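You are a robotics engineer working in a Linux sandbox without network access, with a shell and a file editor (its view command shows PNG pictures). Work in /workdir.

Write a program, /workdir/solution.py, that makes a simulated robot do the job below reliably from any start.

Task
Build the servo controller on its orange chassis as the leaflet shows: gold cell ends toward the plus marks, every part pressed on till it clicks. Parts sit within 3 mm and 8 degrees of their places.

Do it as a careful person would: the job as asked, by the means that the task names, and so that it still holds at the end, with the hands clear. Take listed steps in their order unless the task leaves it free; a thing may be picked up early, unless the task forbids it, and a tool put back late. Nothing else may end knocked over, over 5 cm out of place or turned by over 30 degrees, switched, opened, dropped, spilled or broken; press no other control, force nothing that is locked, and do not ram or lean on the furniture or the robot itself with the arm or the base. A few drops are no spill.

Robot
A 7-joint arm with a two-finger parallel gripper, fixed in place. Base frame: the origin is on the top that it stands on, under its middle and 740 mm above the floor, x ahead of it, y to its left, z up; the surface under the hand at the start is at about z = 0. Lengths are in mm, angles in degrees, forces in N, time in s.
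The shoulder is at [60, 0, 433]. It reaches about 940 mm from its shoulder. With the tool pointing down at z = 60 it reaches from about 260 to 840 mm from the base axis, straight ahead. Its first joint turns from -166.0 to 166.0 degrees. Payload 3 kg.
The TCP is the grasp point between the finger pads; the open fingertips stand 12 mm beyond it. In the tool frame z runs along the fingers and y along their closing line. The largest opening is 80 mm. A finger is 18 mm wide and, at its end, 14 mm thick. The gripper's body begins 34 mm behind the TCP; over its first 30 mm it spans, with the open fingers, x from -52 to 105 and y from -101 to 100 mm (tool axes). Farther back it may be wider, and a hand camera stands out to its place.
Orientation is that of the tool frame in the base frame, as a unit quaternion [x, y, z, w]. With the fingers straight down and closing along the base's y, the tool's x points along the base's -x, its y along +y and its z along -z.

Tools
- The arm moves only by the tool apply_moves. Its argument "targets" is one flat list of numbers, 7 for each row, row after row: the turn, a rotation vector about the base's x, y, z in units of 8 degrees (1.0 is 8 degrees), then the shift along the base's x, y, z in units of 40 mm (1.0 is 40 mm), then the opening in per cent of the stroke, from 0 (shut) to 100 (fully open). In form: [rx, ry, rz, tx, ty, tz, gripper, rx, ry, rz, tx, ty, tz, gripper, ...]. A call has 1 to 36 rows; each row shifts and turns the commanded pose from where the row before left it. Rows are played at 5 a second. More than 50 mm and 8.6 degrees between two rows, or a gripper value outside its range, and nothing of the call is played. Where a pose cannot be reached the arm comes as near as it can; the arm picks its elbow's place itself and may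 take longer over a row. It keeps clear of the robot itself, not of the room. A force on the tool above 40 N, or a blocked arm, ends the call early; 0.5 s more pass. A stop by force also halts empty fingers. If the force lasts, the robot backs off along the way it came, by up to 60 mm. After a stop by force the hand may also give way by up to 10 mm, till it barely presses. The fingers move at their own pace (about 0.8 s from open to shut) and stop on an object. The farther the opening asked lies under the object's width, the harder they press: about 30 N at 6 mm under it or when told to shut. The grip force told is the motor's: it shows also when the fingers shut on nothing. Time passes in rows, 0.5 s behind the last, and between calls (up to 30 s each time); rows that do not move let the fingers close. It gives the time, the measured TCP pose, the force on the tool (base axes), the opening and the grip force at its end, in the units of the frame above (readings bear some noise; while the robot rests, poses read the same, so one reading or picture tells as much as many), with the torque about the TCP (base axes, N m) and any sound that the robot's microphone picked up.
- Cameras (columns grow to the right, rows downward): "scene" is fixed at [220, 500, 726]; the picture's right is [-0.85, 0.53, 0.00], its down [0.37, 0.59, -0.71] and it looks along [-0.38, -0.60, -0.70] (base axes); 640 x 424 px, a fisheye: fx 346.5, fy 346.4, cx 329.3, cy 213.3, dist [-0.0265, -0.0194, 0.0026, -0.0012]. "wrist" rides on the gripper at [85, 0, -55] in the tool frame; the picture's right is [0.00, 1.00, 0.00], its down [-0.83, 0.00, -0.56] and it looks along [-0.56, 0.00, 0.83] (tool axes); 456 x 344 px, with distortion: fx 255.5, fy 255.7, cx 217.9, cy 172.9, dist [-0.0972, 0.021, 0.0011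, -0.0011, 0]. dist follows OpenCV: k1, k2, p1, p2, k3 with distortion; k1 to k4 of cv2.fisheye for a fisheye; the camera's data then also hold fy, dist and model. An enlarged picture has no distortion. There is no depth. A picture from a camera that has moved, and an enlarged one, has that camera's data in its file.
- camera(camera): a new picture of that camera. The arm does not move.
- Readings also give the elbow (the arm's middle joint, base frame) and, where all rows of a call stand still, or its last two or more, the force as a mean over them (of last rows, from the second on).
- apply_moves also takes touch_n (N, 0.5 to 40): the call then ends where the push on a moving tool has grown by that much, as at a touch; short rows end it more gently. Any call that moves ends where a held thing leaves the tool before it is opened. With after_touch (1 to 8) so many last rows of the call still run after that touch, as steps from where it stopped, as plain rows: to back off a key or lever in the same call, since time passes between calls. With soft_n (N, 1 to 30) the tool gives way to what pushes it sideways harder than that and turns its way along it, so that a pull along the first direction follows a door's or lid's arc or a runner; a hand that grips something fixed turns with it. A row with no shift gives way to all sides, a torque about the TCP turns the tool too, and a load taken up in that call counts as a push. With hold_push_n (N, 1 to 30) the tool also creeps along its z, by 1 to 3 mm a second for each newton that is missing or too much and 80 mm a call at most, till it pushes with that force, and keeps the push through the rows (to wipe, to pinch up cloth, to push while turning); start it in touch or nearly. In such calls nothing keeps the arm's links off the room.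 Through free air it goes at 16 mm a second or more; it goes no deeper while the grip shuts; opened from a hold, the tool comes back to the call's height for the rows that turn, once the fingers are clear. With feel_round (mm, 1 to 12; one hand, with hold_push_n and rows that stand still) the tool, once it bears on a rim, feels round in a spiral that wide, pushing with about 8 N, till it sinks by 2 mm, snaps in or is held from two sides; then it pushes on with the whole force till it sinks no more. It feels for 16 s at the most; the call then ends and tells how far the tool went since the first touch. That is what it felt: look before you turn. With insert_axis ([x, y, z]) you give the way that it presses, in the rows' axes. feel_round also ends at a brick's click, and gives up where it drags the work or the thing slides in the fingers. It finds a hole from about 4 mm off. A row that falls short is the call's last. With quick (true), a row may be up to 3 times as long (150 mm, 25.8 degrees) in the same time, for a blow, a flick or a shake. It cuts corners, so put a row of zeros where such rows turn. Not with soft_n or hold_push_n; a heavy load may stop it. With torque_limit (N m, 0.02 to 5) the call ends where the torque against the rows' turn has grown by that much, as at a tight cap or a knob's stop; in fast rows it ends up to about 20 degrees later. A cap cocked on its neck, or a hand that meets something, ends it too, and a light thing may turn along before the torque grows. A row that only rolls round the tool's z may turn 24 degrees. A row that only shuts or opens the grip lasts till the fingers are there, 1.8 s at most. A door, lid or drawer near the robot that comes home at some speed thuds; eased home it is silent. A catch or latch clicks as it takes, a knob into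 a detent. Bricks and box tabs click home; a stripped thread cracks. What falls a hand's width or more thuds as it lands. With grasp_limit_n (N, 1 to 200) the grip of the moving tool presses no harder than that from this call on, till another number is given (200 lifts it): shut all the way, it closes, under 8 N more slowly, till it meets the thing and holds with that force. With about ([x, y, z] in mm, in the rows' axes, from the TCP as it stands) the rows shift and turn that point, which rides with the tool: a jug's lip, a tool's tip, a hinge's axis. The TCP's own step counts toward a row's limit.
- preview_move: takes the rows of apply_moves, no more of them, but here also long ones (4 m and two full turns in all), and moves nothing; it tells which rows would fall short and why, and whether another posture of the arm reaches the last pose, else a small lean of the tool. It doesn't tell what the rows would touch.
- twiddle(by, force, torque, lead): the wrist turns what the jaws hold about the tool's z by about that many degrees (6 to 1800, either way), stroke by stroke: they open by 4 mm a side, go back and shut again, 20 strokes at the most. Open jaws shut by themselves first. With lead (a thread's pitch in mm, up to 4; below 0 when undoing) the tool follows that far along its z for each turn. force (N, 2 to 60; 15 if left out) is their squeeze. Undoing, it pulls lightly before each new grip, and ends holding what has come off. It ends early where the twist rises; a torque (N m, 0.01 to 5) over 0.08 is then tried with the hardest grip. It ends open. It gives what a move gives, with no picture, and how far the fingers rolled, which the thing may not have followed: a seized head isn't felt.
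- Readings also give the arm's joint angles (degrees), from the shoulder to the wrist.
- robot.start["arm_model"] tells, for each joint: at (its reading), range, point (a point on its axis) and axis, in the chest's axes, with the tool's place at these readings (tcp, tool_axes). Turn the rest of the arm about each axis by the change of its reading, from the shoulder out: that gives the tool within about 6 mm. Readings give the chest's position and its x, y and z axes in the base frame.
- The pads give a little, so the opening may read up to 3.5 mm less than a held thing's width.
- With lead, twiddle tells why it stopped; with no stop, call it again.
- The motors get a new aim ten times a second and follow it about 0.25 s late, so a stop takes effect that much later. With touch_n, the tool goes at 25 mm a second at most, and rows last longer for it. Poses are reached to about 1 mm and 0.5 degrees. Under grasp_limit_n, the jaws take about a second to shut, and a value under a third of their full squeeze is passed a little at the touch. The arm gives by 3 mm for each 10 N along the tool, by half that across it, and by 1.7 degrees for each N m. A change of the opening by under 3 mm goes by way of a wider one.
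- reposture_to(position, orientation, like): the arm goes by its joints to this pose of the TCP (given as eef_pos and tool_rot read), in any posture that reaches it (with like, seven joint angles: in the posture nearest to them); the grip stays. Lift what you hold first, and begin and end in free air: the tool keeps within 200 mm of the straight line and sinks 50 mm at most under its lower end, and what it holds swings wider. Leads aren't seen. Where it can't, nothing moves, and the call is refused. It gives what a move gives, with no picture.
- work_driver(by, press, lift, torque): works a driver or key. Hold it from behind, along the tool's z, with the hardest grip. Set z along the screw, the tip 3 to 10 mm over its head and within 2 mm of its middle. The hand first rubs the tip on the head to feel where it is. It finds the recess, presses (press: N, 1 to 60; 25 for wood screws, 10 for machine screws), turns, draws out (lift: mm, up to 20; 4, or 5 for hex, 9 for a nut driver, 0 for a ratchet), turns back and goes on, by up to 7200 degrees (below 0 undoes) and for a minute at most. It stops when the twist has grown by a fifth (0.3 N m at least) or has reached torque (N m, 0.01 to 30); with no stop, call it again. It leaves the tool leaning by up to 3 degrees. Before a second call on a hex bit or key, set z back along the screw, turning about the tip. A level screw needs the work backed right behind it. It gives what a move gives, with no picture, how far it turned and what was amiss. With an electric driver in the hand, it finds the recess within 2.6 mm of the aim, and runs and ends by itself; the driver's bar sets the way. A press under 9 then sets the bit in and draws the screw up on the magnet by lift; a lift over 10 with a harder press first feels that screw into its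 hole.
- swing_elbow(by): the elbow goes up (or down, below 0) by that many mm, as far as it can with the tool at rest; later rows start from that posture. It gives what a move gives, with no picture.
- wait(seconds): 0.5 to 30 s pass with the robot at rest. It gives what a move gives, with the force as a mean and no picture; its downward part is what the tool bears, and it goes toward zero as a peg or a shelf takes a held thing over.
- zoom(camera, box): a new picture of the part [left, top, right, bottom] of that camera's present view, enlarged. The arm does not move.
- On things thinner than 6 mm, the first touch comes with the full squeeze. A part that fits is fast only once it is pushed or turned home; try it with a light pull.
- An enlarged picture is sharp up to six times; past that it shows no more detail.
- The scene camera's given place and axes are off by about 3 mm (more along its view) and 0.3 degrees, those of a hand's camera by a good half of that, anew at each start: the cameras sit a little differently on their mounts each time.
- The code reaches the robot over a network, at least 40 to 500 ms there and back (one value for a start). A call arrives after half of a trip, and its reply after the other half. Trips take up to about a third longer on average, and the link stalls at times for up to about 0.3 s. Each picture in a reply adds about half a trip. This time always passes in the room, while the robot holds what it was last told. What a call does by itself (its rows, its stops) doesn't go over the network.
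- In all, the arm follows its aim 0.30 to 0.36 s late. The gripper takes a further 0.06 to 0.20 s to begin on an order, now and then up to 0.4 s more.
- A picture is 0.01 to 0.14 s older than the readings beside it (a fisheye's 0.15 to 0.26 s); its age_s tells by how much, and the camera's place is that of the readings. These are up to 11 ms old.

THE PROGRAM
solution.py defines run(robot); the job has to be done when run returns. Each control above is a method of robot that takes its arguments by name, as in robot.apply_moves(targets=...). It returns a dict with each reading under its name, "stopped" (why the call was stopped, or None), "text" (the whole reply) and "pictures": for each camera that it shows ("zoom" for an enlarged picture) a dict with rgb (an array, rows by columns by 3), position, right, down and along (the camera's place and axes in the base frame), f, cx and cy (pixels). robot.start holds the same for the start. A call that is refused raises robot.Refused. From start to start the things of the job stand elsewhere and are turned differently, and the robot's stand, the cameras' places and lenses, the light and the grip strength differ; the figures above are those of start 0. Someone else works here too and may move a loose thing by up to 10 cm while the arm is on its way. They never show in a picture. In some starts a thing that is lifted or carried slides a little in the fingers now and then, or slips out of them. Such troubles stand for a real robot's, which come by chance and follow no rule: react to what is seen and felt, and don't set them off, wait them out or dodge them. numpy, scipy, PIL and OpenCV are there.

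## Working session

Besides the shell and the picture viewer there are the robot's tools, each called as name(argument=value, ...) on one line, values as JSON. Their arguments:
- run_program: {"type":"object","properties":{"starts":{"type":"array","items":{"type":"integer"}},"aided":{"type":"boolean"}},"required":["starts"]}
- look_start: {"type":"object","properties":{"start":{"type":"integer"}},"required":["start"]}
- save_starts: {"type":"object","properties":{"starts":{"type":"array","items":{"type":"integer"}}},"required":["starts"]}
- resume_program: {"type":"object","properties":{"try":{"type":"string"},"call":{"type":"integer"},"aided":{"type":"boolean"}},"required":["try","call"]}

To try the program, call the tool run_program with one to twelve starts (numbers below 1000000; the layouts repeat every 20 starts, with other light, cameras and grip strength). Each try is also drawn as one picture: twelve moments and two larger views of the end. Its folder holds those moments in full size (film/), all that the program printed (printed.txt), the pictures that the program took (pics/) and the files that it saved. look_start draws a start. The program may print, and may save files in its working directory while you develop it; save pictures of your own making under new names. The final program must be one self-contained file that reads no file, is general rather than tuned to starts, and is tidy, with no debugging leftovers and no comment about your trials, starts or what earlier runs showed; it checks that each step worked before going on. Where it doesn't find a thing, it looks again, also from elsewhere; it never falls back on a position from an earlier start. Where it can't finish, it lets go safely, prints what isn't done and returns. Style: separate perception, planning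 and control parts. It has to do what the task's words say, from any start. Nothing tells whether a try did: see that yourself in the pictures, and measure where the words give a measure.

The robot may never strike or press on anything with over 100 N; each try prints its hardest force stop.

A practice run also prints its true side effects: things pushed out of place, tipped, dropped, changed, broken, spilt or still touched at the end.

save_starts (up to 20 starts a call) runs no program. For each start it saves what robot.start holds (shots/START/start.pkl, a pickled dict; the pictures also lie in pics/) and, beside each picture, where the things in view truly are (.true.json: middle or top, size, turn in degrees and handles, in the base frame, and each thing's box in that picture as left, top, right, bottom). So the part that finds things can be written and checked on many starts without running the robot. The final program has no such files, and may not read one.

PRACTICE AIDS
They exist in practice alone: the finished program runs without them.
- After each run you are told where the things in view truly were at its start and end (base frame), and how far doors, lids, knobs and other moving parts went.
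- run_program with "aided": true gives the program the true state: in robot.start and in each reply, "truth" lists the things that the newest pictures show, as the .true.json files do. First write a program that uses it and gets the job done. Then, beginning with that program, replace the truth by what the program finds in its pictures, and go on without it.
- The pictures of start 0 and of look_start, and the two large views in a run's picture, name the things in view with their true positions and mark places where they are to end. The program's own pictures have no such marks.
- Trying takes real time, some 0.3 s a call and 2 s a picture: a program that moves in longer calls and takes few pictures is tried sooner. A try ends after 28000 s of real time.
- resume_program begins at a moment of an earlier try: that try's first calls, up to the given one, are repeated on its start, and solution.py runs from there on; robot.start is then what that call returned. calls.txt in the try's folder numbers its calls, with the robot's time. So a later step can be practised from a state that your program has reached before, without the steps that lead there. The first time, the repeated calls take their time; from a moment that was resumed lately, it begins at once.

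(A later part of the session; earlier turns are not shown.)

```bash
cd /workdir; cat src/c_vision.py src/c_search.py src/c_world.py
```

```text
# ======================================================================================
# Perception: pictures, and matching shapes to them
# ======================================================================================

# Coloured classes as (direction, tolerance, least strength) in the plane of log(red / green), log(blue / green).
HUES = {ORANGE: (-42, 22, 0.62), RED: (-4, 19, 0.5), PURPLE: (58, 24, 0.3), BLUE: (132, 28, 0.3),
        GREEN: (-146, 30, 0.22), YELLOW: (-80, 16, 0.75)}
WOOD_CHROMA = np.array([0.19, -0.32])
LEVEL_MOVES, ALL_MOVES = (0, 1, 5), (0, 1, 2, 3, 4, 5)


def colour_classes(rgb):
    level = cv2.GaussianBlur(rgb.astype(np.float32), (0, 0), 0.6) + 6
    a, b = np.log(level[..., 0] / level[..., 1]), np.log(level[..., 2] / level[..., 1])
    strength, direction, value = np.hypot(a, b), np.degrees(np.arctan2(b, a)), level.max(-1)
    woodiness = (a * WOOD_CHROMA[0] + b * WOOD_CHROMA[1]) / (WOOD_CHROMA @ WOOD_CHROMA)
    wood = (woodiness > 0.58) & (woodiness < 1.8) & (abs(direction + 58) < 17)
    usual = np.median(value[wood]) if wood.mean() > 0.03 else 140.0
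    classes = np.where(wood & (value > 0.3 * usual), WOOD, 0)
    for colour, (hue, tolerance, least) in HUES.items():
        classes |= colour * ((abs((direction - hue + 180) % 360 - 180) < tolerance) & (strength > least) & (value > 0.22 * usual))
    neutral = strength < 0.24
    classes |= DARK * ((neutral & (value < 0.66 * usual)) | ((strength < 0.6) & (value < 0.36 * usual)))
    classes |= LIGHT * (neutral & (value > 0.56 * usual) & ~wood)
    return np.where(classes > 0, classes, MUDDY)


class View:
    """A picture of the hand's camera, with the camera's pose corrected by the error of its mount."""

    def __init__(self, picture, mount, tool=None, opening=80.0):
        self.rgb, self.tool = np.asarray(picture['rgb']), tool
        self.height, self.width = self.rgb.shape[:2]
        self.given = pose(picture['position'])
        self.given[:3, :3] = Rotation.from_matrix(np.c_[picture['right'], picture['down'], picture['along']]).as_matrix()
        self.camera = self.given @ mount
        self.focal = np.array([picture['f'], picture.get('fy', picture['f'])])
        self.centre = np.array([picture['cx'], picture['cy']])
        self.distortion = np.array(picture.get('dist', np.zeros(5)), float)
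        self.classes = colour_classes(self.rgb)
        self.blurs = {}
        self.clear = np.ones((self.height, self.width), np.uint8)
        if tool is not None:
            self.mask(fingers(opening).at(tool), 1.0)

    def mask(self, boxes, slack):
        """Leave out the pixels that these boxes cover."""
        for frame, half in zip(boxes.frames, boxes.halves):
            pixels = self.project(carry(frame, CUBE * (half + slack)))
            cv2.fillConvexPoly(self.clear, cv2.convexHull(np.clip(pixels, -2e4, 2e4).astype(np.int32)), 0)

    def distort(self, xy):
        k1, k2, p1, p2, k3 = self.distortion
        x, y, r2 = xy[..., 0], xy[..., 1], np.minimum(dot(xy, xy), 2.0)
        tangential = np.stack([2 * p1 * x * y + p2 * (r2 + 2 * x * x), p1 * (r2 + 2 * y * y) + 2 * p2 * x * y], -1)
        return xy * (1 + r2 * (k1 + r2 * (k2 + r2 * k3)))[..., None] + tangential

    def project(self, points, camera=None):
        local = carry(inv(self.camera if camera is None else camera), points)
        return self.distort(np.clip(local[..., :2] / np.maximum(local[..., 2:], 1.0), -30, 30)) * self.focal + self.centre

    def on_level(self, pixels, z):
        """Where the rays of these pixels meet the level z."""
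        xy = seen = (np.asarray(pixels, float) - self.centre) / self.focal
        for _ in range(8):
            xy = xy + seen - self.distort(xy)
        rays = np.concatenate([xy, np.ones_like(xy[..., :1])], -1) @ self.camera[:3, :3].T
        return self.camera[:3, 3] + rays * (z - self.camera[2, 3]) / np.minimum(rays[..., 2:], -0.05)

    def pixels_per_mm(self, point):
        return self.focal[0] / max(carry(inv(self.camera), point)[2], 1.0)

    def shows(self, pixels, border=1):
        inside = ((pixels >= border) & (pixels <= np.array([self.width, self.height]) - 1 - border)).all(-1)
        return inside & (self.lookup(self.clear, pixels) > 0)

    def lookup(self, image, pixels):
        return image[np.clip(np.rint(pixels[..., 1]), 0, self.height - 1).astype(int),
                     np.clip(np.rint(pixels[..., 0]), 0, self.width - 1).astype(int)]

    def profiles(self, pixels, blur):
        """The picture's colours at these pixels, blurred, on a scale that suits dark and bright places alike."""
        if blur not in self.blurs:
            self.blurs[blur] = cv2.GaussianBlur(np.sqrt(self.rgb.astype(np.float32) + 8), (0, 0), blur)
        at = [pixels[..., 1], pixels[..., 0]]
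        return np.stack([map_coordinates(self.blurs[blur][..., k], at, order=1, mode='nearest') for k in range(3)], -1)

    def eye(self, T):
        return carry(inv(T), self.camera[:3, 3])


@dataclass
class EdgeMatch:
    """Edge samples of a shape, and the edges of one picture that were found across them."""
    view: View
    rows: np.ndarray
    targets: np.ndarray
    normals: np.ndarray
    weights: np.ndarray

    def misses(self, T, camera=None):
        return dot(self.view.project(carry(T, self.rows[:, :3]), camera) - self.targets, self.normals)


def match_edges(view, shape, T, reach):
    """Look across each visible edge, up to reach mm either way, for the picture's sharpest change."""
    scale = view.pixels_per_mm(carry(T, shape.middle))
    rows = shape.edges(view.eye(T), details=reach < 1.7 and scale > 1.2)
    rows = rows[view.shows(view.project(carry(T, rows[:, :3])), 3)]
    pixels = view.project(carry(T, rows[:, :3]))
    normals = unit(view.project(carry(T, rows[:, :3] + rows[:, 3:6])) - pixels) @ [[0, 1], [-1, 0]]
    span = max(reach * scale, 2.0)
    step = max(span / 14, 0.5)
    offsets = np.arange(-np.ceil(span / step) - 1, np.ceil(span / step) + 1.5) * step
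    blur = 0.7 if step < 0.9 else 1.5 if step < 2 else 3.0
    colours = view.profiles(pixels[:, None] + offsets[:, None] * normals[:, None], blur)
    change = norm(colours[:, 2:] - colours[:, :-2], axis=-1) / (2 * step) * max(blur, 1.0)
    peak = (change[:, 1:-1] >= change[:, 2:]) & (change[:, 1:-1] >= change[:, :-2])
    merit = peak * np.minimum(change[:, 1:-1], 0.7 + 0.3 * change[:, 1:-1]) * np.exp(-(offsets[2:-2] / span) ** 2)
    best, each = merit.argmax(1) + 1, np.arange(len(rows))
    before, at, after = (change[each, best + k] for k in (-1, 0, 1))
    found = offsets[best + 1] + step * np.clip(0.5 * (after - before) / np.maximum(2 * at - before - after, 1e-6), -1, 1)
    weights = np.clip((at - 0.1) / 0.5, 0, 1) * (merit.max(1, initial=0) > 0)
    return EdgeMatch(view, rows, pixels + found[:, None] * normals, normals, weights)


def robust_solve(misses, weights, spread, stiffness):
    """The parameters that make misses(parameters) small, with outliers played down; stiffness holds them near 0."""
    x = np.zeros(len(stiffness))
    now = misses(x)
    slopes = np.stack([(misses(step) - now) / 0.01 for step in 0.01 * np.eye(len(x))], -1)
    for widen in (4, 2, 1.4, 1, 1, 1):
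        w = weights / (1 + ((now + slopes @ x) / (spread * widen)) ** 2) ** 2
        x = -np.linalg.solve((slopes.T * w) @ slopes + np.diag(stiffness), (slopes.T * w) @ now)
    return x


def moved_by(T, shape, moves, amounts, axes):
    """T after small moves about the shape's middle; moves 0 to 2 shift along these axes, 3 to 5 turn round them."""
    step, pivot = np.zeros(6), pose(carry(T, shape.middle))
    step[list(moves)], pivot[:3, :3] = amounts, axes
    return pivot @ twist(step) @ inv(pivot) @ T


def refine(shape, T, views, reaches, moves=LEVEL_MOVES, axes=np.eye(3)):
    """Move a shape until its edges lie on those of the pictures."""
    for reach in reaches:
        matches = [match_edges(view, shape, T, reach) for view in views]
        spread = np.concatenate([np.full(len(m.rows), max(0.3 * reach * m.view.pixels_per_mm(carry(T, shape.middle)), 0.7))
                                 for m in matches])
        amounts = robust_solve(lambda x: np.concatenate([m.misses(moved_by(T, shape, moves, x, axes)) for m in matches]),
                               np.concatenate([m.weights for m in matches]), spread, np.full(len(moves), 0.5))
        T = moved_by(T, shape, moves, amounts, axes)
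    return T


def calibrate(shape, T, views, mount):
    """The error of the camera's mount and the pose of a fixed shape, from pictures of it taken from all round."""
    for reach in (4, 3, 1.6, 1.2, 0.8, 0.6):
        matches = [match_edges(view, shape, T, reach) for view in views]
        moves = (0, 1, 2, 5)

        def misses(x):
            moved = moved_by(T, shape, moves, x[6:], np.eye(3))
            return np.concatenate([m.misses(moved, m.view.camera @ twist(x[:6])) for m in matches])

        x = robust_solve(misses, np.concatenate([m.weights for m in matches]), max(0.6 * reach, 0.6), np.full(10, 0.5))
        T, mount = moved_by(T, shape, moves, x[6:], np.eye(3)), mount @ twist(x[:6])
        for view in views:
            view.camera = view.given @ mount
    return T, mount


# ======================================================================================
# Perception: finding things
# ======================================================================================

def blobs(view, shape):
    """The places where the picture has a patch of the shape's colour that is about as large as the shape."""
    patches = ((view.classes & shape.colour) > 0) & (view.clear > 0)
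    joint = max(int(min(shape.size) * view.focal[0] / view.camera[2, 3] / 2), 1) if shape is DRIVER else 1
    patches = cv2.morphologyEx(patches.astype(np.uint8), cv2.MORPH_CLOSE, np.ones((joint, joint)))
    _, _, stats, centres = cv2.connectedComponentsWithStats(patches)
    spots = view.on_level(centres[1:], shape.middle[2])
    areas = stats[1:, cv2.CC_STAT_AREA] / np.array([view.pixels_per_mm(spot) ** 2 for spot in spots])
    shares = areas / np.prod(np.sort(shape.size)[1:])
    return spots[(shares > 0.1) & (shares < 4) & (stats[1:, cv2.CC_STAT_AREA] >= 5)]


def colour_match(view, shape, T, shifts=np.zeros((1, 3)), most=1000):
    """For each shift of T, from 0 to 1: the faces have their colours, and the shape's own colour ends at its outline."""
    points, colours, squareness = shape.faces(view.eye(T))
    centre = carry(T, shape.middle)
    weights, agreement = np.zeros(len(shifts)), np.zeros(len(shifts))
    for colour in np.unique(colours):
        group = np.nonzero(colours == colour)[0]
        weight, group = squareness[group].sum() ** 0.4, group[:most]
        pixels = view.project(carry(T, points[group]) + shifts[:, None])
        shown = view.shows(pixels) * squareness[group] * weight / squareness[group].sum()
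        weights += shown.sum(1)
        agreement += (shown * ((view.lookup(view.classes, pixels) & colour) > 0)).sum(1)
    around = outline(view, shape, T, 2 + 0.02 * shape.size.max() * view.pixels_per_mm(centre))
    around = around + (view.project(centre + shifts) - view.project(centre))[:, None]
    shown = view.shows(around)
    spill = (shown & ((view.lookup(view.classes, around) & shape.colour) > 0)).sum(1) / np.maximum(shown.sum(1), 1)
    in_sight = view.shows(view.project(carry(T, points[:30]) + shifts[:, None])).mean(1)
    return agreement / np.maximum(weights, 1e-6) * (1 - 0.6 * spill) * np.minimum(2 * in_sight, 1)


def outline(view, shape, T, gap):
    """Pixels all round the shape's picture, gap pixels outside it."""
    hull = cv2.convexHull(view.project(carry(T, shape.corners)).astype(np.float32))[:, 0]
    sides = np.roll(hull, -1, 0) - hull
    ends = np.cumsum(norm(sides, axis=1))
    along = (np.arange(40) + 0.5) / 40 * ends[-1]
    side = np.searchsorted(ends, along)
    way = unit(sides[side])
    return hull[side] + sides[side] - way * (ends[side] - along)[:, None] + gap * way @ [[0, -1], [1, 0]]


def edge_match(view, shape, T):
    """The share of the shape's edges that the picture shows in their place."""
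    match = match_edges(view, shape, T, 1.5)
    tolerance = max(0.45 * view.pixels_per_mm(carry(T, shape.middle)), 0.8)
    return float((np.minimum(2 * match.weights, 1) * np.exp(-(match.misses(T) / tolerance) ** 4)).sum() / max(len(match.rows), 20))


def likeness(view, shape, T):
    """From 0 to 1, how well the picture shows the shape at T."""
    return float(np.sqrt(colour_match(view, shape, T)[0] * edge_match(view, shape, T)))


def best_shifts(view, shape, T, yaws, step, count):
    """For each turn of T about the upright, the shift on a grid that suits the colours best, as (score, pose); best first."""
    shifts = step * np.array([(x, y, 0) for x in range(-count, count + 1) for y in range(-count, count + 1)])
    shifts = shifts[norm(shifts, axis=1).argsort()]
    guesses = []
    for yaw in yaws:
        turned = moved_by(T, shape, (5,), (yaw,), np.eye(3))
        scores = colour_match(view, shape, turned, shifts, 40 if count > 3 else 200)
        guesses.append((scores.max(), shifted(turned, *shifts[scores.argmax()])))
    return sorted(guesses, key=lambda guess: -guess[0])


def locate(view, shape, spot, rests=(pose(),)):
    """The likeness and the pose of the shape's best fit near a spot, resting in one of the given ways."""
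    step, guesses = shape.size.max() / 16, []
    for rest in rests:
        period = shape.period if abs(rest[2, 2]) > 0.9 else 360
        T = shifted(rest, *(spot - carry(rest, shape.middle))[:2])
        guesses += best_shifts(view, shape, T, np.arange(0, max(period, 1), 12), step, 4)
    guesses.sort(key=lambda guess: -guess[0])
    tried, best = [], (0.0, None)
    for score, T in guesses:
        if len(tried) == 3 + len(rests) or score < max(0.75 * guesses[0][0], 0.3):
            break
        if all(norm(turn_between(T, other)) > 30 for other in tried):
            tried.append(T)
            for finer in (2, 5):
                T = best_shifts(view, shape, T, np.array([0, -6, 6, -12, 12]) / finer, step / finer, 2)[0][1]
            T = refine(shape, T, [view], (3, 2, 1.5, 1.2, 0.8, 0.6))
            best = max(best, (likeness(view, shape, T), T), key=lambda fit: fit[0])
    return best


@dataclass
class Sighting:
    score: float
    shape: Shape
    place: np.ndarray


def distinct(sightings):
    """The sightings, best first, without those that lie within a better one. A cell may lie on its rest."""
    kept = []
    for new in sorted(sightings, key=lambda sighting: -sighting.score):
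        if all({new.shape, old.shape} == {CELL, CELL_REST}
               or new.shape.bounds.gap(new.place, old.shape.bounds.at(old.place))[0] > -5 for old in kept):
            kept.append(new)
    return kept


def allot(parts, sightings, least):
    """Pairs of a part and the best sighting of its shape that scores at least this much."""
    left = [sighting for sighting in distinct(sightings) if sighting.score >= least]
    for part in parts:
        index = next((i for i, sighting in enumerate(left) if sighting.shape is part.shape), None)
        if index is not None:
            yield part, left.pop(index)


def plus_end(views, chassis, holder_x):
    """1 or -1: the way along the chassis's x in which the white plus mark lies from the middle of a cell holder."""
    patch = np.array([(x, y, PLATE_TOP) for x in range(-5, 6) for y in range(-4, 5)])
    paleness = {1: [], -1: []}
    for view, end in itertools.product(views, paleness):
        pixels = view.project(carry(chassis, patch + (holder_x + end * PLUS_X, PLUS_Y, 0)))
        if view.shows(pixels).all():
            green = view.lookup(view.rgb[..., 1], pixels)
            paleness[end].append(np.percentile(green, 92) - np.percentile(green, 45))
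    log('plus', {k: np.round(v) for k, v in paleness.items()})  # DEV
    return max(paleness, key=lambda end: np.median(paleness[end] or 0))


GRID_STEP = 6.0
GRID = np.stack(np.meshgrid(np.arange(-700, 1200, GRID_STEP), np.arange(-1000, 1000, GRID_STEP), 0.0), -1)[:, :, 0]
OWN_BODY = Boxes.spanning((-230, 147, -132, 252, 0, 100), (-30, 150, -100, 100, 100, 500))


def disc(centre, radius):
    return [(centre[0] + radius * np.cos(a), centre[1] + radius * np.sin(a)) for a in np.radians(np.arange(0, 360, 30))]


class Bench:
    """What is known of the work place: the chassis, the parts, the leaflet, the walls and whatever else stands there."""

    def __init__(self, hand_at, scene_camera):
        self.parts, self.chassis, self.views = kit(), None, []
        self.sure_room = disc((60, 0), 330) + disc(hand_at, 160)
        self.scene_camera = Boxes([pose(scene_camera)], [(60, 60, 60)])
        self.leaflet = self.cell_rest = self.walls = self.strangers = self.vacated = Boxes()
        self.wood = np.zeros(GRID.shape[:2], bool)

    def assembly(self, fine=False):
        """The chassis and the parts fitted to it."""
        if self.chassis is None:
            return Boxes()
        fitted = [(p.shape.boxes if fine else p.shape.bounds).at(p.place) for p in self.parts if p.fitted]
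        return sum(fitted, (CHASSIS.boxes if fine else CHASSIS.bounds).at(self.chassis))

    def loose(self, but=None):
        return sum((p.shape.bounds.at(p.place) for p in self.parts if not p.fitted and p.place is not None and p is not but), Boxes())

    def room(self, but=None, fine=False):
        """All that the arm must keep off, but for one part."""
        return (self.walls + self.scene_camera + self.leaflet + self.cell_rest + self.strangers + self.assembly(fine)
                + self.loose(but))

    def note(self, part, T):
        """The part lies at T now; None if it isn't known where."""
        if part.place is not None:
            self.vacated += part.shape.bounds.at(part.place)
        part.place = T

    def map_out(self):
        """Wall in the wood that was seen, and put boxes round the things on it that are not known."""
        known = OWN_BODY + self.leaflet + self.cell_rest + self.assembly() + self.loose() + self.vacated
        wood, strange = np.zeros((2, *GRID.shape[:2]), bool)
        for view in self.views:
            pixels = view.project(GRID)
            shown, wooden = view.shows(pixels), (view.lookup(view.classes, pixels) & WOOD) > 0
            wood |= shown & wooden
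            strange[shown & ~wooden] |= ~known.hide(GRID[shown & ~wooden], view.camera[:3, 3], 7)
        _, patches = cv2.connectedComponents(cv2.morphologyEx(wood.astype(np.uint8), cv2.MORPH_OPEN, np.ones((3, 3))))
        in_reach = np.bincount(patches[norm(GRID - (60, 0, 0), axis=-1) < 560])
        self.wood = np.isin(patches, [label for label in np.nonzero(in_reach > 150)[0] if label > 0])
        rim = cv2.convexHull(np.array([*GRID[self.wood][:, :2], *self.sure_room], np.float32))
        rim = cv2.approxPolyDP(rim, 12, True)[:, 0].astype(float)
        self.walls = Boxes()
        for a, b in zip(rim, np.roll(rim, -1, 0)):
            along = pose((*a, 0), np.degrees(np.arctan2(*(b - a)[::-1])))
            self.walls += Boxes.spanning((-100, norm(b - a) + 100, -400, 0, -100, 1500)).at(along)
        strange &= ~wood & (self.walls.distance(GRID, 30) > 15) & (norm(GRID - (60, 0, 0), axis=-1) < 900)
        self.strangers = self.boxes_round(cv2.morphologyEx(strange.astype(np.uint8), cv2.MORPH_OPEN, np.ones((2, 2))))

    def boxes_round(self, cells):
        """Boxes over these cells of the grid, as high as no wood was seen through them."""
        _, labels = cv2.connectedComponents(cells)
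        points, boxes = GRID[cells > 0], Boxes()
        heights = np.full(len(points), 280.0)
        for z, view in itertools.product(range(15, 280, 15), self.views):
            pixels = view.project(points + (0, 0, z))
            through = view.shows(pixels) & ((view.lookup(view.classes, pixels) & WOOD) > 0)
            heights[through] = np.minimum(heights[through], z)
        _, groups = np.unique(np.c_[labels[cells > 0], points[:, :2] // 100], axis=0, return_inverse=True)
        for group in np.unique(groups):
            (x, y), (length, width), yaw = cv2.minAreaRect(points[groups == group, :2].astype(np.float32))
            height = np.percentile(heights[groups == group], 90)
            boxes += Boxes([pose((x, y, height / 2), yaw)], [(length / 2 + 4, width / 2 + 4, height / 2)])
        return boxes

    def find_leaflet(self):
        """Look behind the chassis for the leaflet's front edge: wood before it and at both ends, and none behind."""
        along = np.linspace(-0.48, 0.48, 15) * LEAFLET_WIDTH
        wooden = [(x, -9) for x in along] + [(s * (LEAFLET_WIDTH / 2 + 12), y) for s in (1, -1) for y in (-9, 3, 9)]
        paper = [(x, y) for x in along for y in (9, 40)]
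        probes, wanted = np.array(wooden + paper), np.arange(len(wooden + paper)) < len(wooden)
        spots = np.array(list(itertools.product(range(-200, 200, 5), range(110, 400, 3))))
        yaws, scores = np.arange(-25, 25.1, 1.5), []
        for yaw in yaws:
            points = (spots[:, None] + probes @ pose(yaw=yaw)[:2, :2].T) @ self.chassis[:2, :2].T + self.chassis[:2, 3]
            cells = np.clip(np.rint((points - GRID[0, 0, :2]) / GRID_STEP).astype(int), 0, np.array(self.wood.shape[::-1]) - 1)
            right = self.wood[cells[..., 1], cells[..., 0]] == wanted
            scores.append((right[:, wanted].mean(1) + right[:, ~wanted].mean(1)) / 2)
        turn, spot = np.nonzero(np.array(scores) > max(np.max(scores) - 0.012, 0.8))
        if len(turn):
            self.leaflet = LEAFLET.at(self.chassis @ pose((*np.median(spots[spot], axis=0), 0), np.median(yaws[turn])))
```

```bash
cd /workdir; cat src/d_arm.py src/e_plan.py
```

```text
# ======================================================================================
# Planning: the arm's kinematics and its clearance
# ======================================================================================

SHOULDER = np.array([60.0, 0.0, 433.0])
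LIMITS = np.array([[-164, 164], [-99, 99], [-164, 164], [6, 174], [-164, 164], [-33, 179], [-209, 119]], float)
JOINT_SIGN = np.array([1, 1, 1, -1, 1, -1, 1])
JOINT_ZERO = np.array([0, 0, 0, 0, 0, 180, 45])
JOINT_WEIGHT = np.array([1.0, 1.0, 0.7, 1.0, 0.8, 0.8, 0.45])
UPPER_ARM, FOREARM, ELBOW_OFFSET, WRIST_OFFSET = 316.0, 384.0, 82.5, 88.0
LINKS = [(0, 0, 0), (0, 0, -90), (0, UPPER_ARM, 90), (ELBOW_OFFSET, 0, 90), (-ELBOW_OFFSET, FOREARM, -90),
         (0, 0, 90), (WRIST_OFFSET, 0, 90)]
FLANGE_TO_TOOL = pose((0, 0, 207), 135)
TOOL_TO_CAMERA = pose((85, 0, -55), 0, -34.4) @ pose(yaw=90)

# Balls that cover the links, as (link, x, y, z, radius); the first ones make up the trunk.
TRUNK_BALLS = [(0, 0, 0, -290, 74), (0, 0, 0, -230, 62), (0, 0, 0, -170, 57), (0, 0, -20, -110, 58),
               (0, 0, -50, -55, 60), (0, 0, -72, 0, 60), (0, 0, 0, 0, 58), (1, 0, 0, 72, 60),
               (1, 0, -55, 50, 60), (1, 0, -110, 20, 58)]
ELBOW_BALLS = [(1, 0, -170, 0, 57), (2, 0, 0, -100, 57), (2, 40, 25, -45, 57), (2, 82, 55, 0, 57),
               (3, 0, 0, 55, 57), (3, -40, 45, 25, 57), (3, -82, 100, 0, 57), (4, 0, 0, -230, 57),
               (4, 0, 35, -185, 45), (4, 0, 75, -140, 35)]
WRIST_BALLS = [(4, 0, 85, -95, 32), (4, 0, 88, -50, 38), (4, 0, 85, 0, 52), (5, 0, 0, 10, 54), (5, 45, 5, 5, 46),
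               (5, 88, 35, 0, 49), (5, 88, -10, 0, 46), (6, 0, 0, 75, 47), (6, 45, 45, 82, 34)]
BALLS = np.array(TRUNK_BALLS + ELBOW_BALLS + WRIST_BALLS, float)
TRUNK, OUTER, WRIST = slice(len(TRUNK_BALLS)), slice(len(TRUNK_BALLS), None), slice(-len(WRIST_BALLS), None)
PEDESTAL = Boxes.spanning((-230, 147, -132, 252, 69, 100), (-230, 115, -75, 75, 0, 70), (-100, 70, -100, 100, 100, 200),
                          (-200, -90, 130, 240, 100, 1400))
BENCH = Boxes.spanning((-2000, 2000, -2000, 2000, -100, 0))
HAND_BODY = Boxes.spanning((-23, 23, -102, 102, -62, -34), (-31, 31, -102, 102, -112, -62), (-53, -28, -18, 18, -82, -44),
                           (76, 112, -18, 18, -84, -48), (28, 85, -8, 8, -98, -66))
FINGERTIP = 12.0


def fingers(opening, shut_to=None):
    """The room that the fingers take, at one opening or on their way between two."""
    outer, inner = opening / 2, (opening if shut_to is None else shut_to) / 2
    return Boxes.spanning(*[span for s in (1, -1) for span in (
        (-9, 9, s * inner, s * (outer + 14), -9, FINGERTIP), (-11, 11, s * (inner + 8), s * (outer + 26), -34, -9))])


def link_frames(q):
    """The frames of the seven links and of the tool, (n, 8, 4, 4), for joint readings (n, 7)."""
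    angles = np.radians(np.atleast_2d(q) * JOINT_SIGN + JOINT_ZERO)
    T, frames = pose(SHOULDER), []
    for (a, d, tilt), c, s in zip(LINKS, np.cos(angles).T, np.sin(angles).T):
        turn = np.tile(np.eye(4), (len(angles), 1, 1))
        turn[:, 0, 0], turn[:, 0, 1], turn[:, 1, 0], turn[:, 1, 1], turn[:, 2, 3] = c, -s, s, c, d
        T = T @ pose((a, 0, 0), roll=tilt) @ turn
        frames.append(T)
    return np.stack(frames + [T @ FLANGE_TO_TOOL], 1)


def postures_for(T, step=3.0):
    """The joint readings within the limits that put the tool at T, sampled along the last joint."""
    flange = T @ inv(FLANGE_TO_TOOL)
    t7 = np.radians(np.arange(*LIMITS[6], step) + JOINT_ZERO[6])
    x6, y6 = np.outer(np.cos(t7), flange[:3, 0]) - np.outer(np.sin(t7), flange[:3, 1]), -flange[:3, 2]
    y5 = np.cross(y6, x6)
    v = flange[:3, 3] - WRIST_OFFSET * x6 - SHOULDER
    k_cos, k_sin = FOREARM * UPPER_ARM - ELBOW_OFFSET ** 2, ELBOW_OFFSET * (FOREARM + UPPER_ARM)
    stretch = (dot(v, v) - UPPER_ARM ** 2 - FOREARM ** 2 - 2 * ELBOW_OFFSET ** 2) / (2 * np.hypot(k_cos, k_sin))
    found = []
    with np.errstate(invalid='ignore'):
        t4 = -np.arccos(stretch) - np.arctan2(k_sin, k_cos)
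        c4, s4 = np.cos(t4)[:, None], np.sin(t4)[:, None]
        across = UPPER_ARM * s4 + ELBOW_OFFSET * (c4 - 1)
        along = UPPER_ARM * c4 - ELBOW_OFFSET * s4 + FOREARM
        for wrist, side in itertools.product((1, -1), repeat=2):
            t6 = np.arctan2(dot(v, x6), v @ y6) + wrist * np.arccos(along[:, 0] / np.hypot(dot(v, x6), v @ y6))
            c6, s6 = np.cos(t6)[:, None], np.sin(t6)[:, None]
            z5, x5 = s6 * x6 + c6 * y6, c6 * x6 - s6 * y6
            x4 = (v - along * z5) / across
            t5 = np.arctan2(-dot(x4, y5), dot(x4, x5))
            x3, z3 = c4 * x4 - s4 * z5, s4 * x4 + c4 * z5
            t1, t2 = np.arctan2(side * z3[:, 1], side * z3[:, 0]), side * np.arccos(z3[:, 2])
            x2 = np.c_[np.cos(t1) * np.cos(t2), np.sin(t1) * np.cos(t2), -np.sin(t2)]
            t3 = np.arctan2(x3[:, 1] * np.cos(t1) - x3[:, 0] * np.sin(t1), dot(x3, x2))
            found.append((np.degrees(np.c_[t1, t2, t3, t4, t5, t6, t7]) - JOINT_ZERO) * JOINT_SIGN)
        q = (np.concatenate(found) - LIMITS.mean(1) + 180) % 360 - 180 + LIMITS.mean(1)
        return q[limit_margin(q) > 0]


def limit_margin(q):
    return np.minimum(q - LIMITS[:, 0], LIMITS[:, 1] - q).min(-1)


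def joint_distance(a, b):
    return norm((a - b) * JOINT_WEIGHT, axis=-1)


def comfort(q, hand, room):
    """How well each posture keeps the links clear: under 0 it is ruled out, 1 is ample."""
    frames = link_frames(q)
    on_link = frames[:, BALLS[:, 0].astype(int)]
    centres, radii = np.einsum('nbij,bj->nbi', on_link[..., :3, :3], BALLS[:, 1:4]) + on_link[..., :3, 3], BALLS[:, 4]
    wrist_to_trunk = norm(centres[:, WRIST, None] - centres[:, None, TRUNK], axis=-1) - radii[WRIST, None] - radii[TRUNK]
    trunk_in_tool = np.einsum('nbi,nij->nbj', centres[:, TRUNK] - frames[:, None, 7, :3, 3], frames[:, 7, :3, :3])
    to_itself = np.minimum(wrist_to_trunk.min((1, 2)), (hand.distance(trunk_in_tool) - radii[TRUNK]).min(1))
    to_room = ((room + PEDESTAL + BENCH).distance(centres[:, OUTER]) - radii[OUTER]).min(1)
    elbow_height = frames[:, 3, 2, 3] - SHOULDER[2]
    return np.min([(limit_margin(q) - 1.5) / 12, (to_itself - 14) / 25, (to_room - 15) / 40,
                   (elbow_height + 60) / 150, np.ones(len(frames))], axis=0)


def stroke_postures(poses, hand, room):
    """Postures at the first pose from which the arm runs smoothly through the others, and their comfort."""
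    first = q = postures_for(poses[0])
    if not len(q):
        return q, np.zeros(0)
    ease = comfort(q, hand, room)
    for T in poses[1:]:
        onward = postures_for(T)
        if not len(onward) or ease.max() <= 0:
            return first[:0], ease[:0]
        steps = norm(q[:, None] - onward, axis=-1)
        q = onward[steps.argmin(1)]
        ease = np.where(steps.min(1) < 30, np.minimum(ease, comfort(onward, hand, room)[steps.argmin(1)]), -1)
    return first[ease > 0], ease[ease > 0]


def way_is_clear(a, b, hand, room, margin):
    """Whether the straight way in joint space is clear; near its ends the hand may be as close as it is there."""
    q = np.linspace(a, b, int(abs(a - b).max() / 2.5) + 3)
    tools = link_frames(q)[:, 7]
    for things, wanted in ((room + BENCH, margin), (PEDESTAL, 16)):
        gaps = hand.gap(tools, things)
        if (gaps < min(wanted, gaps[0] - 2, gaps[-1] - 2)).any():
            return False
    ease = comfort(q, hand, room)
    return bool((ease >= min(0, ease[0] - 0.05, ease[-1] - 0.05)).all())


def plan_way(start, goal, hand, room, margin=22.0):
    """Postures that lead from start to goal on clear straight ways in joint space, or None."""
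    if way_is_clear(start, goal, hand, room, margin):
        return [goal]
    nodes = np.vstack([start, goal, waypoints(start, goal, hand, room, margin)])
    heights = link_frames(nodes)[:, 7, 2, 3]
    cost = joint_distance(nodes[:, None], nodes) + 25 + 0.1 * (heights[:, None] + heights)
    cost[0, 1] = 0
    checked = set()
    for _ in range(250):
        length, before = dijkstra(cost, indices=0, return_predecessors=True)
        if not np.isfinite(length[1]):
            break
        path = [1]
        while path[0] != 0:
            path.insert(0, int(before[path[0]]))
        for i, j in zip(path, path[1:]):
            if (i, j) not in checked and not way_is_clear(nodes[i], nodes[j], hand, room, margin):
                cost[i, j] = cost[j, i] = 0
                break
            checked.add((i, j))
        else:
            return list(nodes[path[1:]])
    return None


def waypoints(start, goal, hand, room, margin):
    """Clear postures, tool down, above and between two postures."""
    random = np.random.default_rng(0)
    tools = link_frames(np.array([start, goal]))[:, 7]
    spots = tools[:, :3, 3] - [*SHOULDER[:2], 0]
    polar = np.c_[norm(spots[:, :2], axis=1), np.arctan2(spots[:, 1], spots[:, 0]), spots[:, 2]]
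    nodes = []
    for share in np.tile([0, 0.25, 0.5, 0.75, 1], 18):
        radius, bearing, height = (1 - share) * polar[0] + share * polar[1]
        radius += random.uniform(0, 1) * (random.uniform(250, 420) - radius)
        between = (1 - share) * start + share * goal
        yaw = heading(link_frames(between)[0, 7]) + 180 + random.normal(0, 25)
        T = downward((SHOULDER[0] + radius * np.cos(bearing), radius * np.sin(bearing),
                      max(height, 110) + random.exponential(50)), yaw)
        q = postures_for(T, 9)
        if len(q) and hand.gap(T, room + BENCH + PEDESTAL)[0] > margin + 5:
            q = q[comfort(q, hand, room) > 0.15]
            nodes += [q[joint_distance(q, near).argmin()] for near in (between, start, goal) if len(q)]
    return np.unique(np.reshape(nodes, (-1, 7)), axis=0)


# ======================================================================================
# Planning: where to look from, how to take a part, and where to put it
# ======================================================================================

HOVER = 75.0
RELEASE = 5.0


@dataclass
class Stroke:
    """Tool poses on a straight run down to the last one, the opening to come with, and the posture to begin in."""
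    poses: np.ndarray
    opening: float
    cost: float
    target: np.ndarray = None
    posture: np.ndarray = None


def cheapest(strokes, room, near, load=Boxes(), wanted=5):
    """The strokes that the arm can make, the best first; near is the posture that it comes from."""
    found = []
    for stroke in sorted(strokes, key=lambda stroke: stroke.cost):
        q, ease = stroke_postures(stroke.poses, HAND_BODY + fingers(stroke.opening) + load, room)
        if len(q):
            costs = stroke.cost + 0.12 * joint_distance(q, near) + 50 * (1 - ease)
            found.append(Stroke(stroke.poses, stroke.opening, costs.min(), stroke.target, q[costs.argmin()]))
        if len(found) == wanted:
            break
    return sorted(found, key=lambda stroke: stroke.cost)


def clear_stroke(poses, opening, width, room, cost, target=None, snug=1.5):
    """A list with the stroke if the hand has room for it, dearer where that is tight; else an empty list."""
    poses, claws = np.array(poses), fingers(opening, width)
    spare = min((HAND_BODY + claws).gap(poses, PEDESTAL, 30).min() - 15, HAND_BODY.gap(poses, room + BENCH, 20).min() - 4)
    if spare < 0 or (finger_room := claws.gap(poses, room, 10).min() - snug) < 0:
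        return []
    return [Stroke(poses, opening, cost + 1.5 * max(12 - spare, 0) + 4 * max(3 - finger_room, 0), target)]


def run_in(T):
    """The poses by which the tool comes down to T: along its own axis, and straight down at the last."""
    above = shifted(T, z=12)
    return [above @ pose((0, 0, -back)) for back in (HOVER - 12, 40, 20, 0)] + [T]


def aimed_at(target, distance, yaw, pitch):
    """The tool pose that has the target in the middle of the camera's picture."""
    T = downward((0, 0, 0), yaw, pitch)
    camera = T @ TOOL_TO_CAMERA
    return shifted(T, *(target - distance * camera[:3, 2] - camera[:3, 3]))


def plan_look(options, target, room, near):
    """The best ones of the (cost, tool pose) options from which the target can be seen."""
    hand, now = HAND_BODY + fingers(80), link_frames(near)[0, 7]
    gaps = hand.gap(np.array([T for _, T in options]), room + PEDESTAL + BENCH, 40)
    return cheapest([Stroke(T[None], 80, cost + 0.05 * norm(turn_between(now, T))) for (cost, T), gap in zip(options, gaps)
                     if gap > 25 and not OWN_BODY.hide(target, (T @ TOOL_TO_CAMERA)[:3, 3], -8)[0]], room, near)


def alike_turns(shape):
    """The turns about its upright axis that leave a shape as it was."""
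    return [pose(yaw=yaw) for yaw in np.arange(0, 360, shape.period or 20)]


def grasp_at(tip, yaw, pitch):
    """The tool pose whose fingertips reach down to the tip, when it leans by the pitch about its closing line."""
    return downward(np.add(tip, (0, 0, 9 * abs(np.sin(np.radians(pitch))))), yaw, pitch) @ pose((0, 0, -FINGERTIP))


def grasps(part, pitches):
    """(cost, tool pose in the part's frame) for the part's own grip."""
    flips = (0, 180) if part.shape.period == 360 else (0,)
    options = [(abs(pitch), grasp_at(part.tip, part.across + flip, pitch)) for flip in flips for pitch in pitches]
    gaps = HAND_BODY.gap(np.array([G for _, G in options]), part.shape.boxes)
    return [(cost + max(20 - gap, 0), G) for (cost, G), gap in zip(options, gaps) if gap > 6]


def openings(width):
    return [(0, min(width + 15, 80)), (8, width + 8)]


def plan_seating(part, grasp, bench, near):
    """Strokes that take a part, held by this grasp, straight down to its seat."""
    room, strokes = bench.room(part, fine=True), []
    for turn in alike_turns(part.shape):
        seat = bench.chassis @ part.seat @ turn
        poses = [shifted(seat @ grasp, z=z) for z in (HOVER, 50, 25, part.drop)]
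        strokes += clear_stroke(poses, part.width + RELEASE, part.width, room, 0, seat, snug=0.2)
    return cheapest(strokes, bench.room(part), near, part.shape.bounds.at(inv(grasp)), 3)


def plan_pick(part, place, bench, near):
    """Strokes that take the part from this place with a grasp that also suits its seat."""
    if place[2, 2] < 0.98:
        return []
    room, found = bench.room(part, fine=True), []
    for cost, G in sorted(grasps(part, (0,) if part.drop else (0, 12, -12, 24, -24)), key=lambda option: option[0]):
        if found and found[0].cost < cost + 25:
            break
        strokes = [stroke for turn in alike_turns(part.shape) for extra, opening in openings(part.width)
                   for stroke in clear_stroke(run_in(place @ turn @ G), opening, part.width, room, cost + extra)]
        picks = cheapest(strokes, room, near)
        seatings = plan_seating(part, G, bench, picks[0].posture) if picks else []
        for pick in picks if seatings else []:
            pick.cost += seatings[0].cost
            found.append(pick)
        found.sort(key=lambda stroke: stroke.cost)
    return found


def rough_grasps(part):
    """(cost, tool pose, width) for grasps that serve to move the part as it lies."""
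    pitches = (0, 15, -15, 28, 40)
    if part.shape.size.max() > 100:
        return [(cost, part.place @ G, part.width) for cost, G in grasps(part, pitches)]
    corners, middle = carry(part.place, part.shape.corners), carry(part.place, part.shape.middle)
    flattest = part.place[:3, abs(part.place[2, :3]).argmin()]
    upright_round = part.shape.period == 0 and abs(part.place[2, 2]) > 0.9
    tip = (*middle[:2], corners[:, 2].min() + min(0.4 * np.ptp(corners[:, 2]), 8 if part.shape.period == 180 else 4))
    options = []
    for turn, pitch in itertools.product(range(0, 360, 15), pitches):
        T = grasp_at(tip, np.degrees(np.arctan2(flattest[1], flattest[0])) + turn, pitch)
        skew, width = 0 if upright_round else abs((turn + 45) % 90 - 45), np.ptp(corners @ T[:3, 1])
        if width < 70:
            options.append((0.5 * abs(pitch) + 1.5 * skew + 0.1 * width, T, width))
    return options


def free_spots(part, bench):
    """Spots on the bare bench with room for the part and the fingers round it, the best first."""
    spots = GRID[::4, ::4][bench.wood[::4, ::4]]
    radius = norm(spots - (60, 0, 0), axis=1)
    room = bench.room(part) + OWN_BODY
    spare = np.minimum(room.distance(spots + (0, 0, 5), 300) - part.shape.size.max() / 2 - 22,
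                       room.distance(spots + (0, 0, 130), 300) - 95)
    edge = cv2.distanceTransform(bench.wood.astype(np.uint8), cv2.DIST_L2, 3)[::4, ::4][bench.wood[::4, ::4]] * GRID_STEP
    cost = (0.3 * norm(spots - part.place[:3, 3], axis=1) + 0.5 * abs(radius - 390) + 2 * np.maximum(40 - spare, 0)
            + np.maximum(80 - edge, 0))
    chosen = []
    for spot in spots[cost.argsort()][(spare > 0)[cost.argsort()]]:
        if len(chosen) < 5 and all(norm(spot - other) > 70 for other in chosen):
            chosen.append(spot)
    return chosen


def plan_setting_down(part, grasp, rest, spot, bench, near):
    """Strokes that set the held part down on the spot, resting as given, and turned so that it can be taken for its seat."""
    room, strokes = bench.room(part), []
    rest = shifted(rest, *-carry(rest, part.shape.middle)[:2], -carry(rest, part.shape.corners)[:, 2].min())
    for yaw in range(0, 360, 30):
        place = pose(spot, yaw) @ rest
        strokes += clear_stroke(run_in(place @ grasp), 80, 0, room, 0, place)
    return cheapest(strokes, room, near, part.shape.bounds.at(inv(grasp)), 12)


def plan_fetch(part, bench, near):
    """A stroke that takes the part with any grasp, and one that sets it down where it is easy to take for its seat."""
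    room = bench.room(part, fine=True)
    strokes = [stroke for cost, T, width in rough_grasps(part) for extra, opening in openings(width)
               for stroke in clear_stroke(run_in(T), opening, 0.6 * width, room, cost + extra)]
    for pick, spot in itertools.product(cheapest(strokes, room, near)[:2], free_spots(part, bench)):
        grasp = inv(part.place) @ pick.poses[-1]
        for put in plan_setting_down(part, grasp, part.place, spot, bench, pick.posture):
            if plan_pick(part, put.target, bench, put.posture):
                return pick, put
    raise Trouble('there is no room to take it')
```

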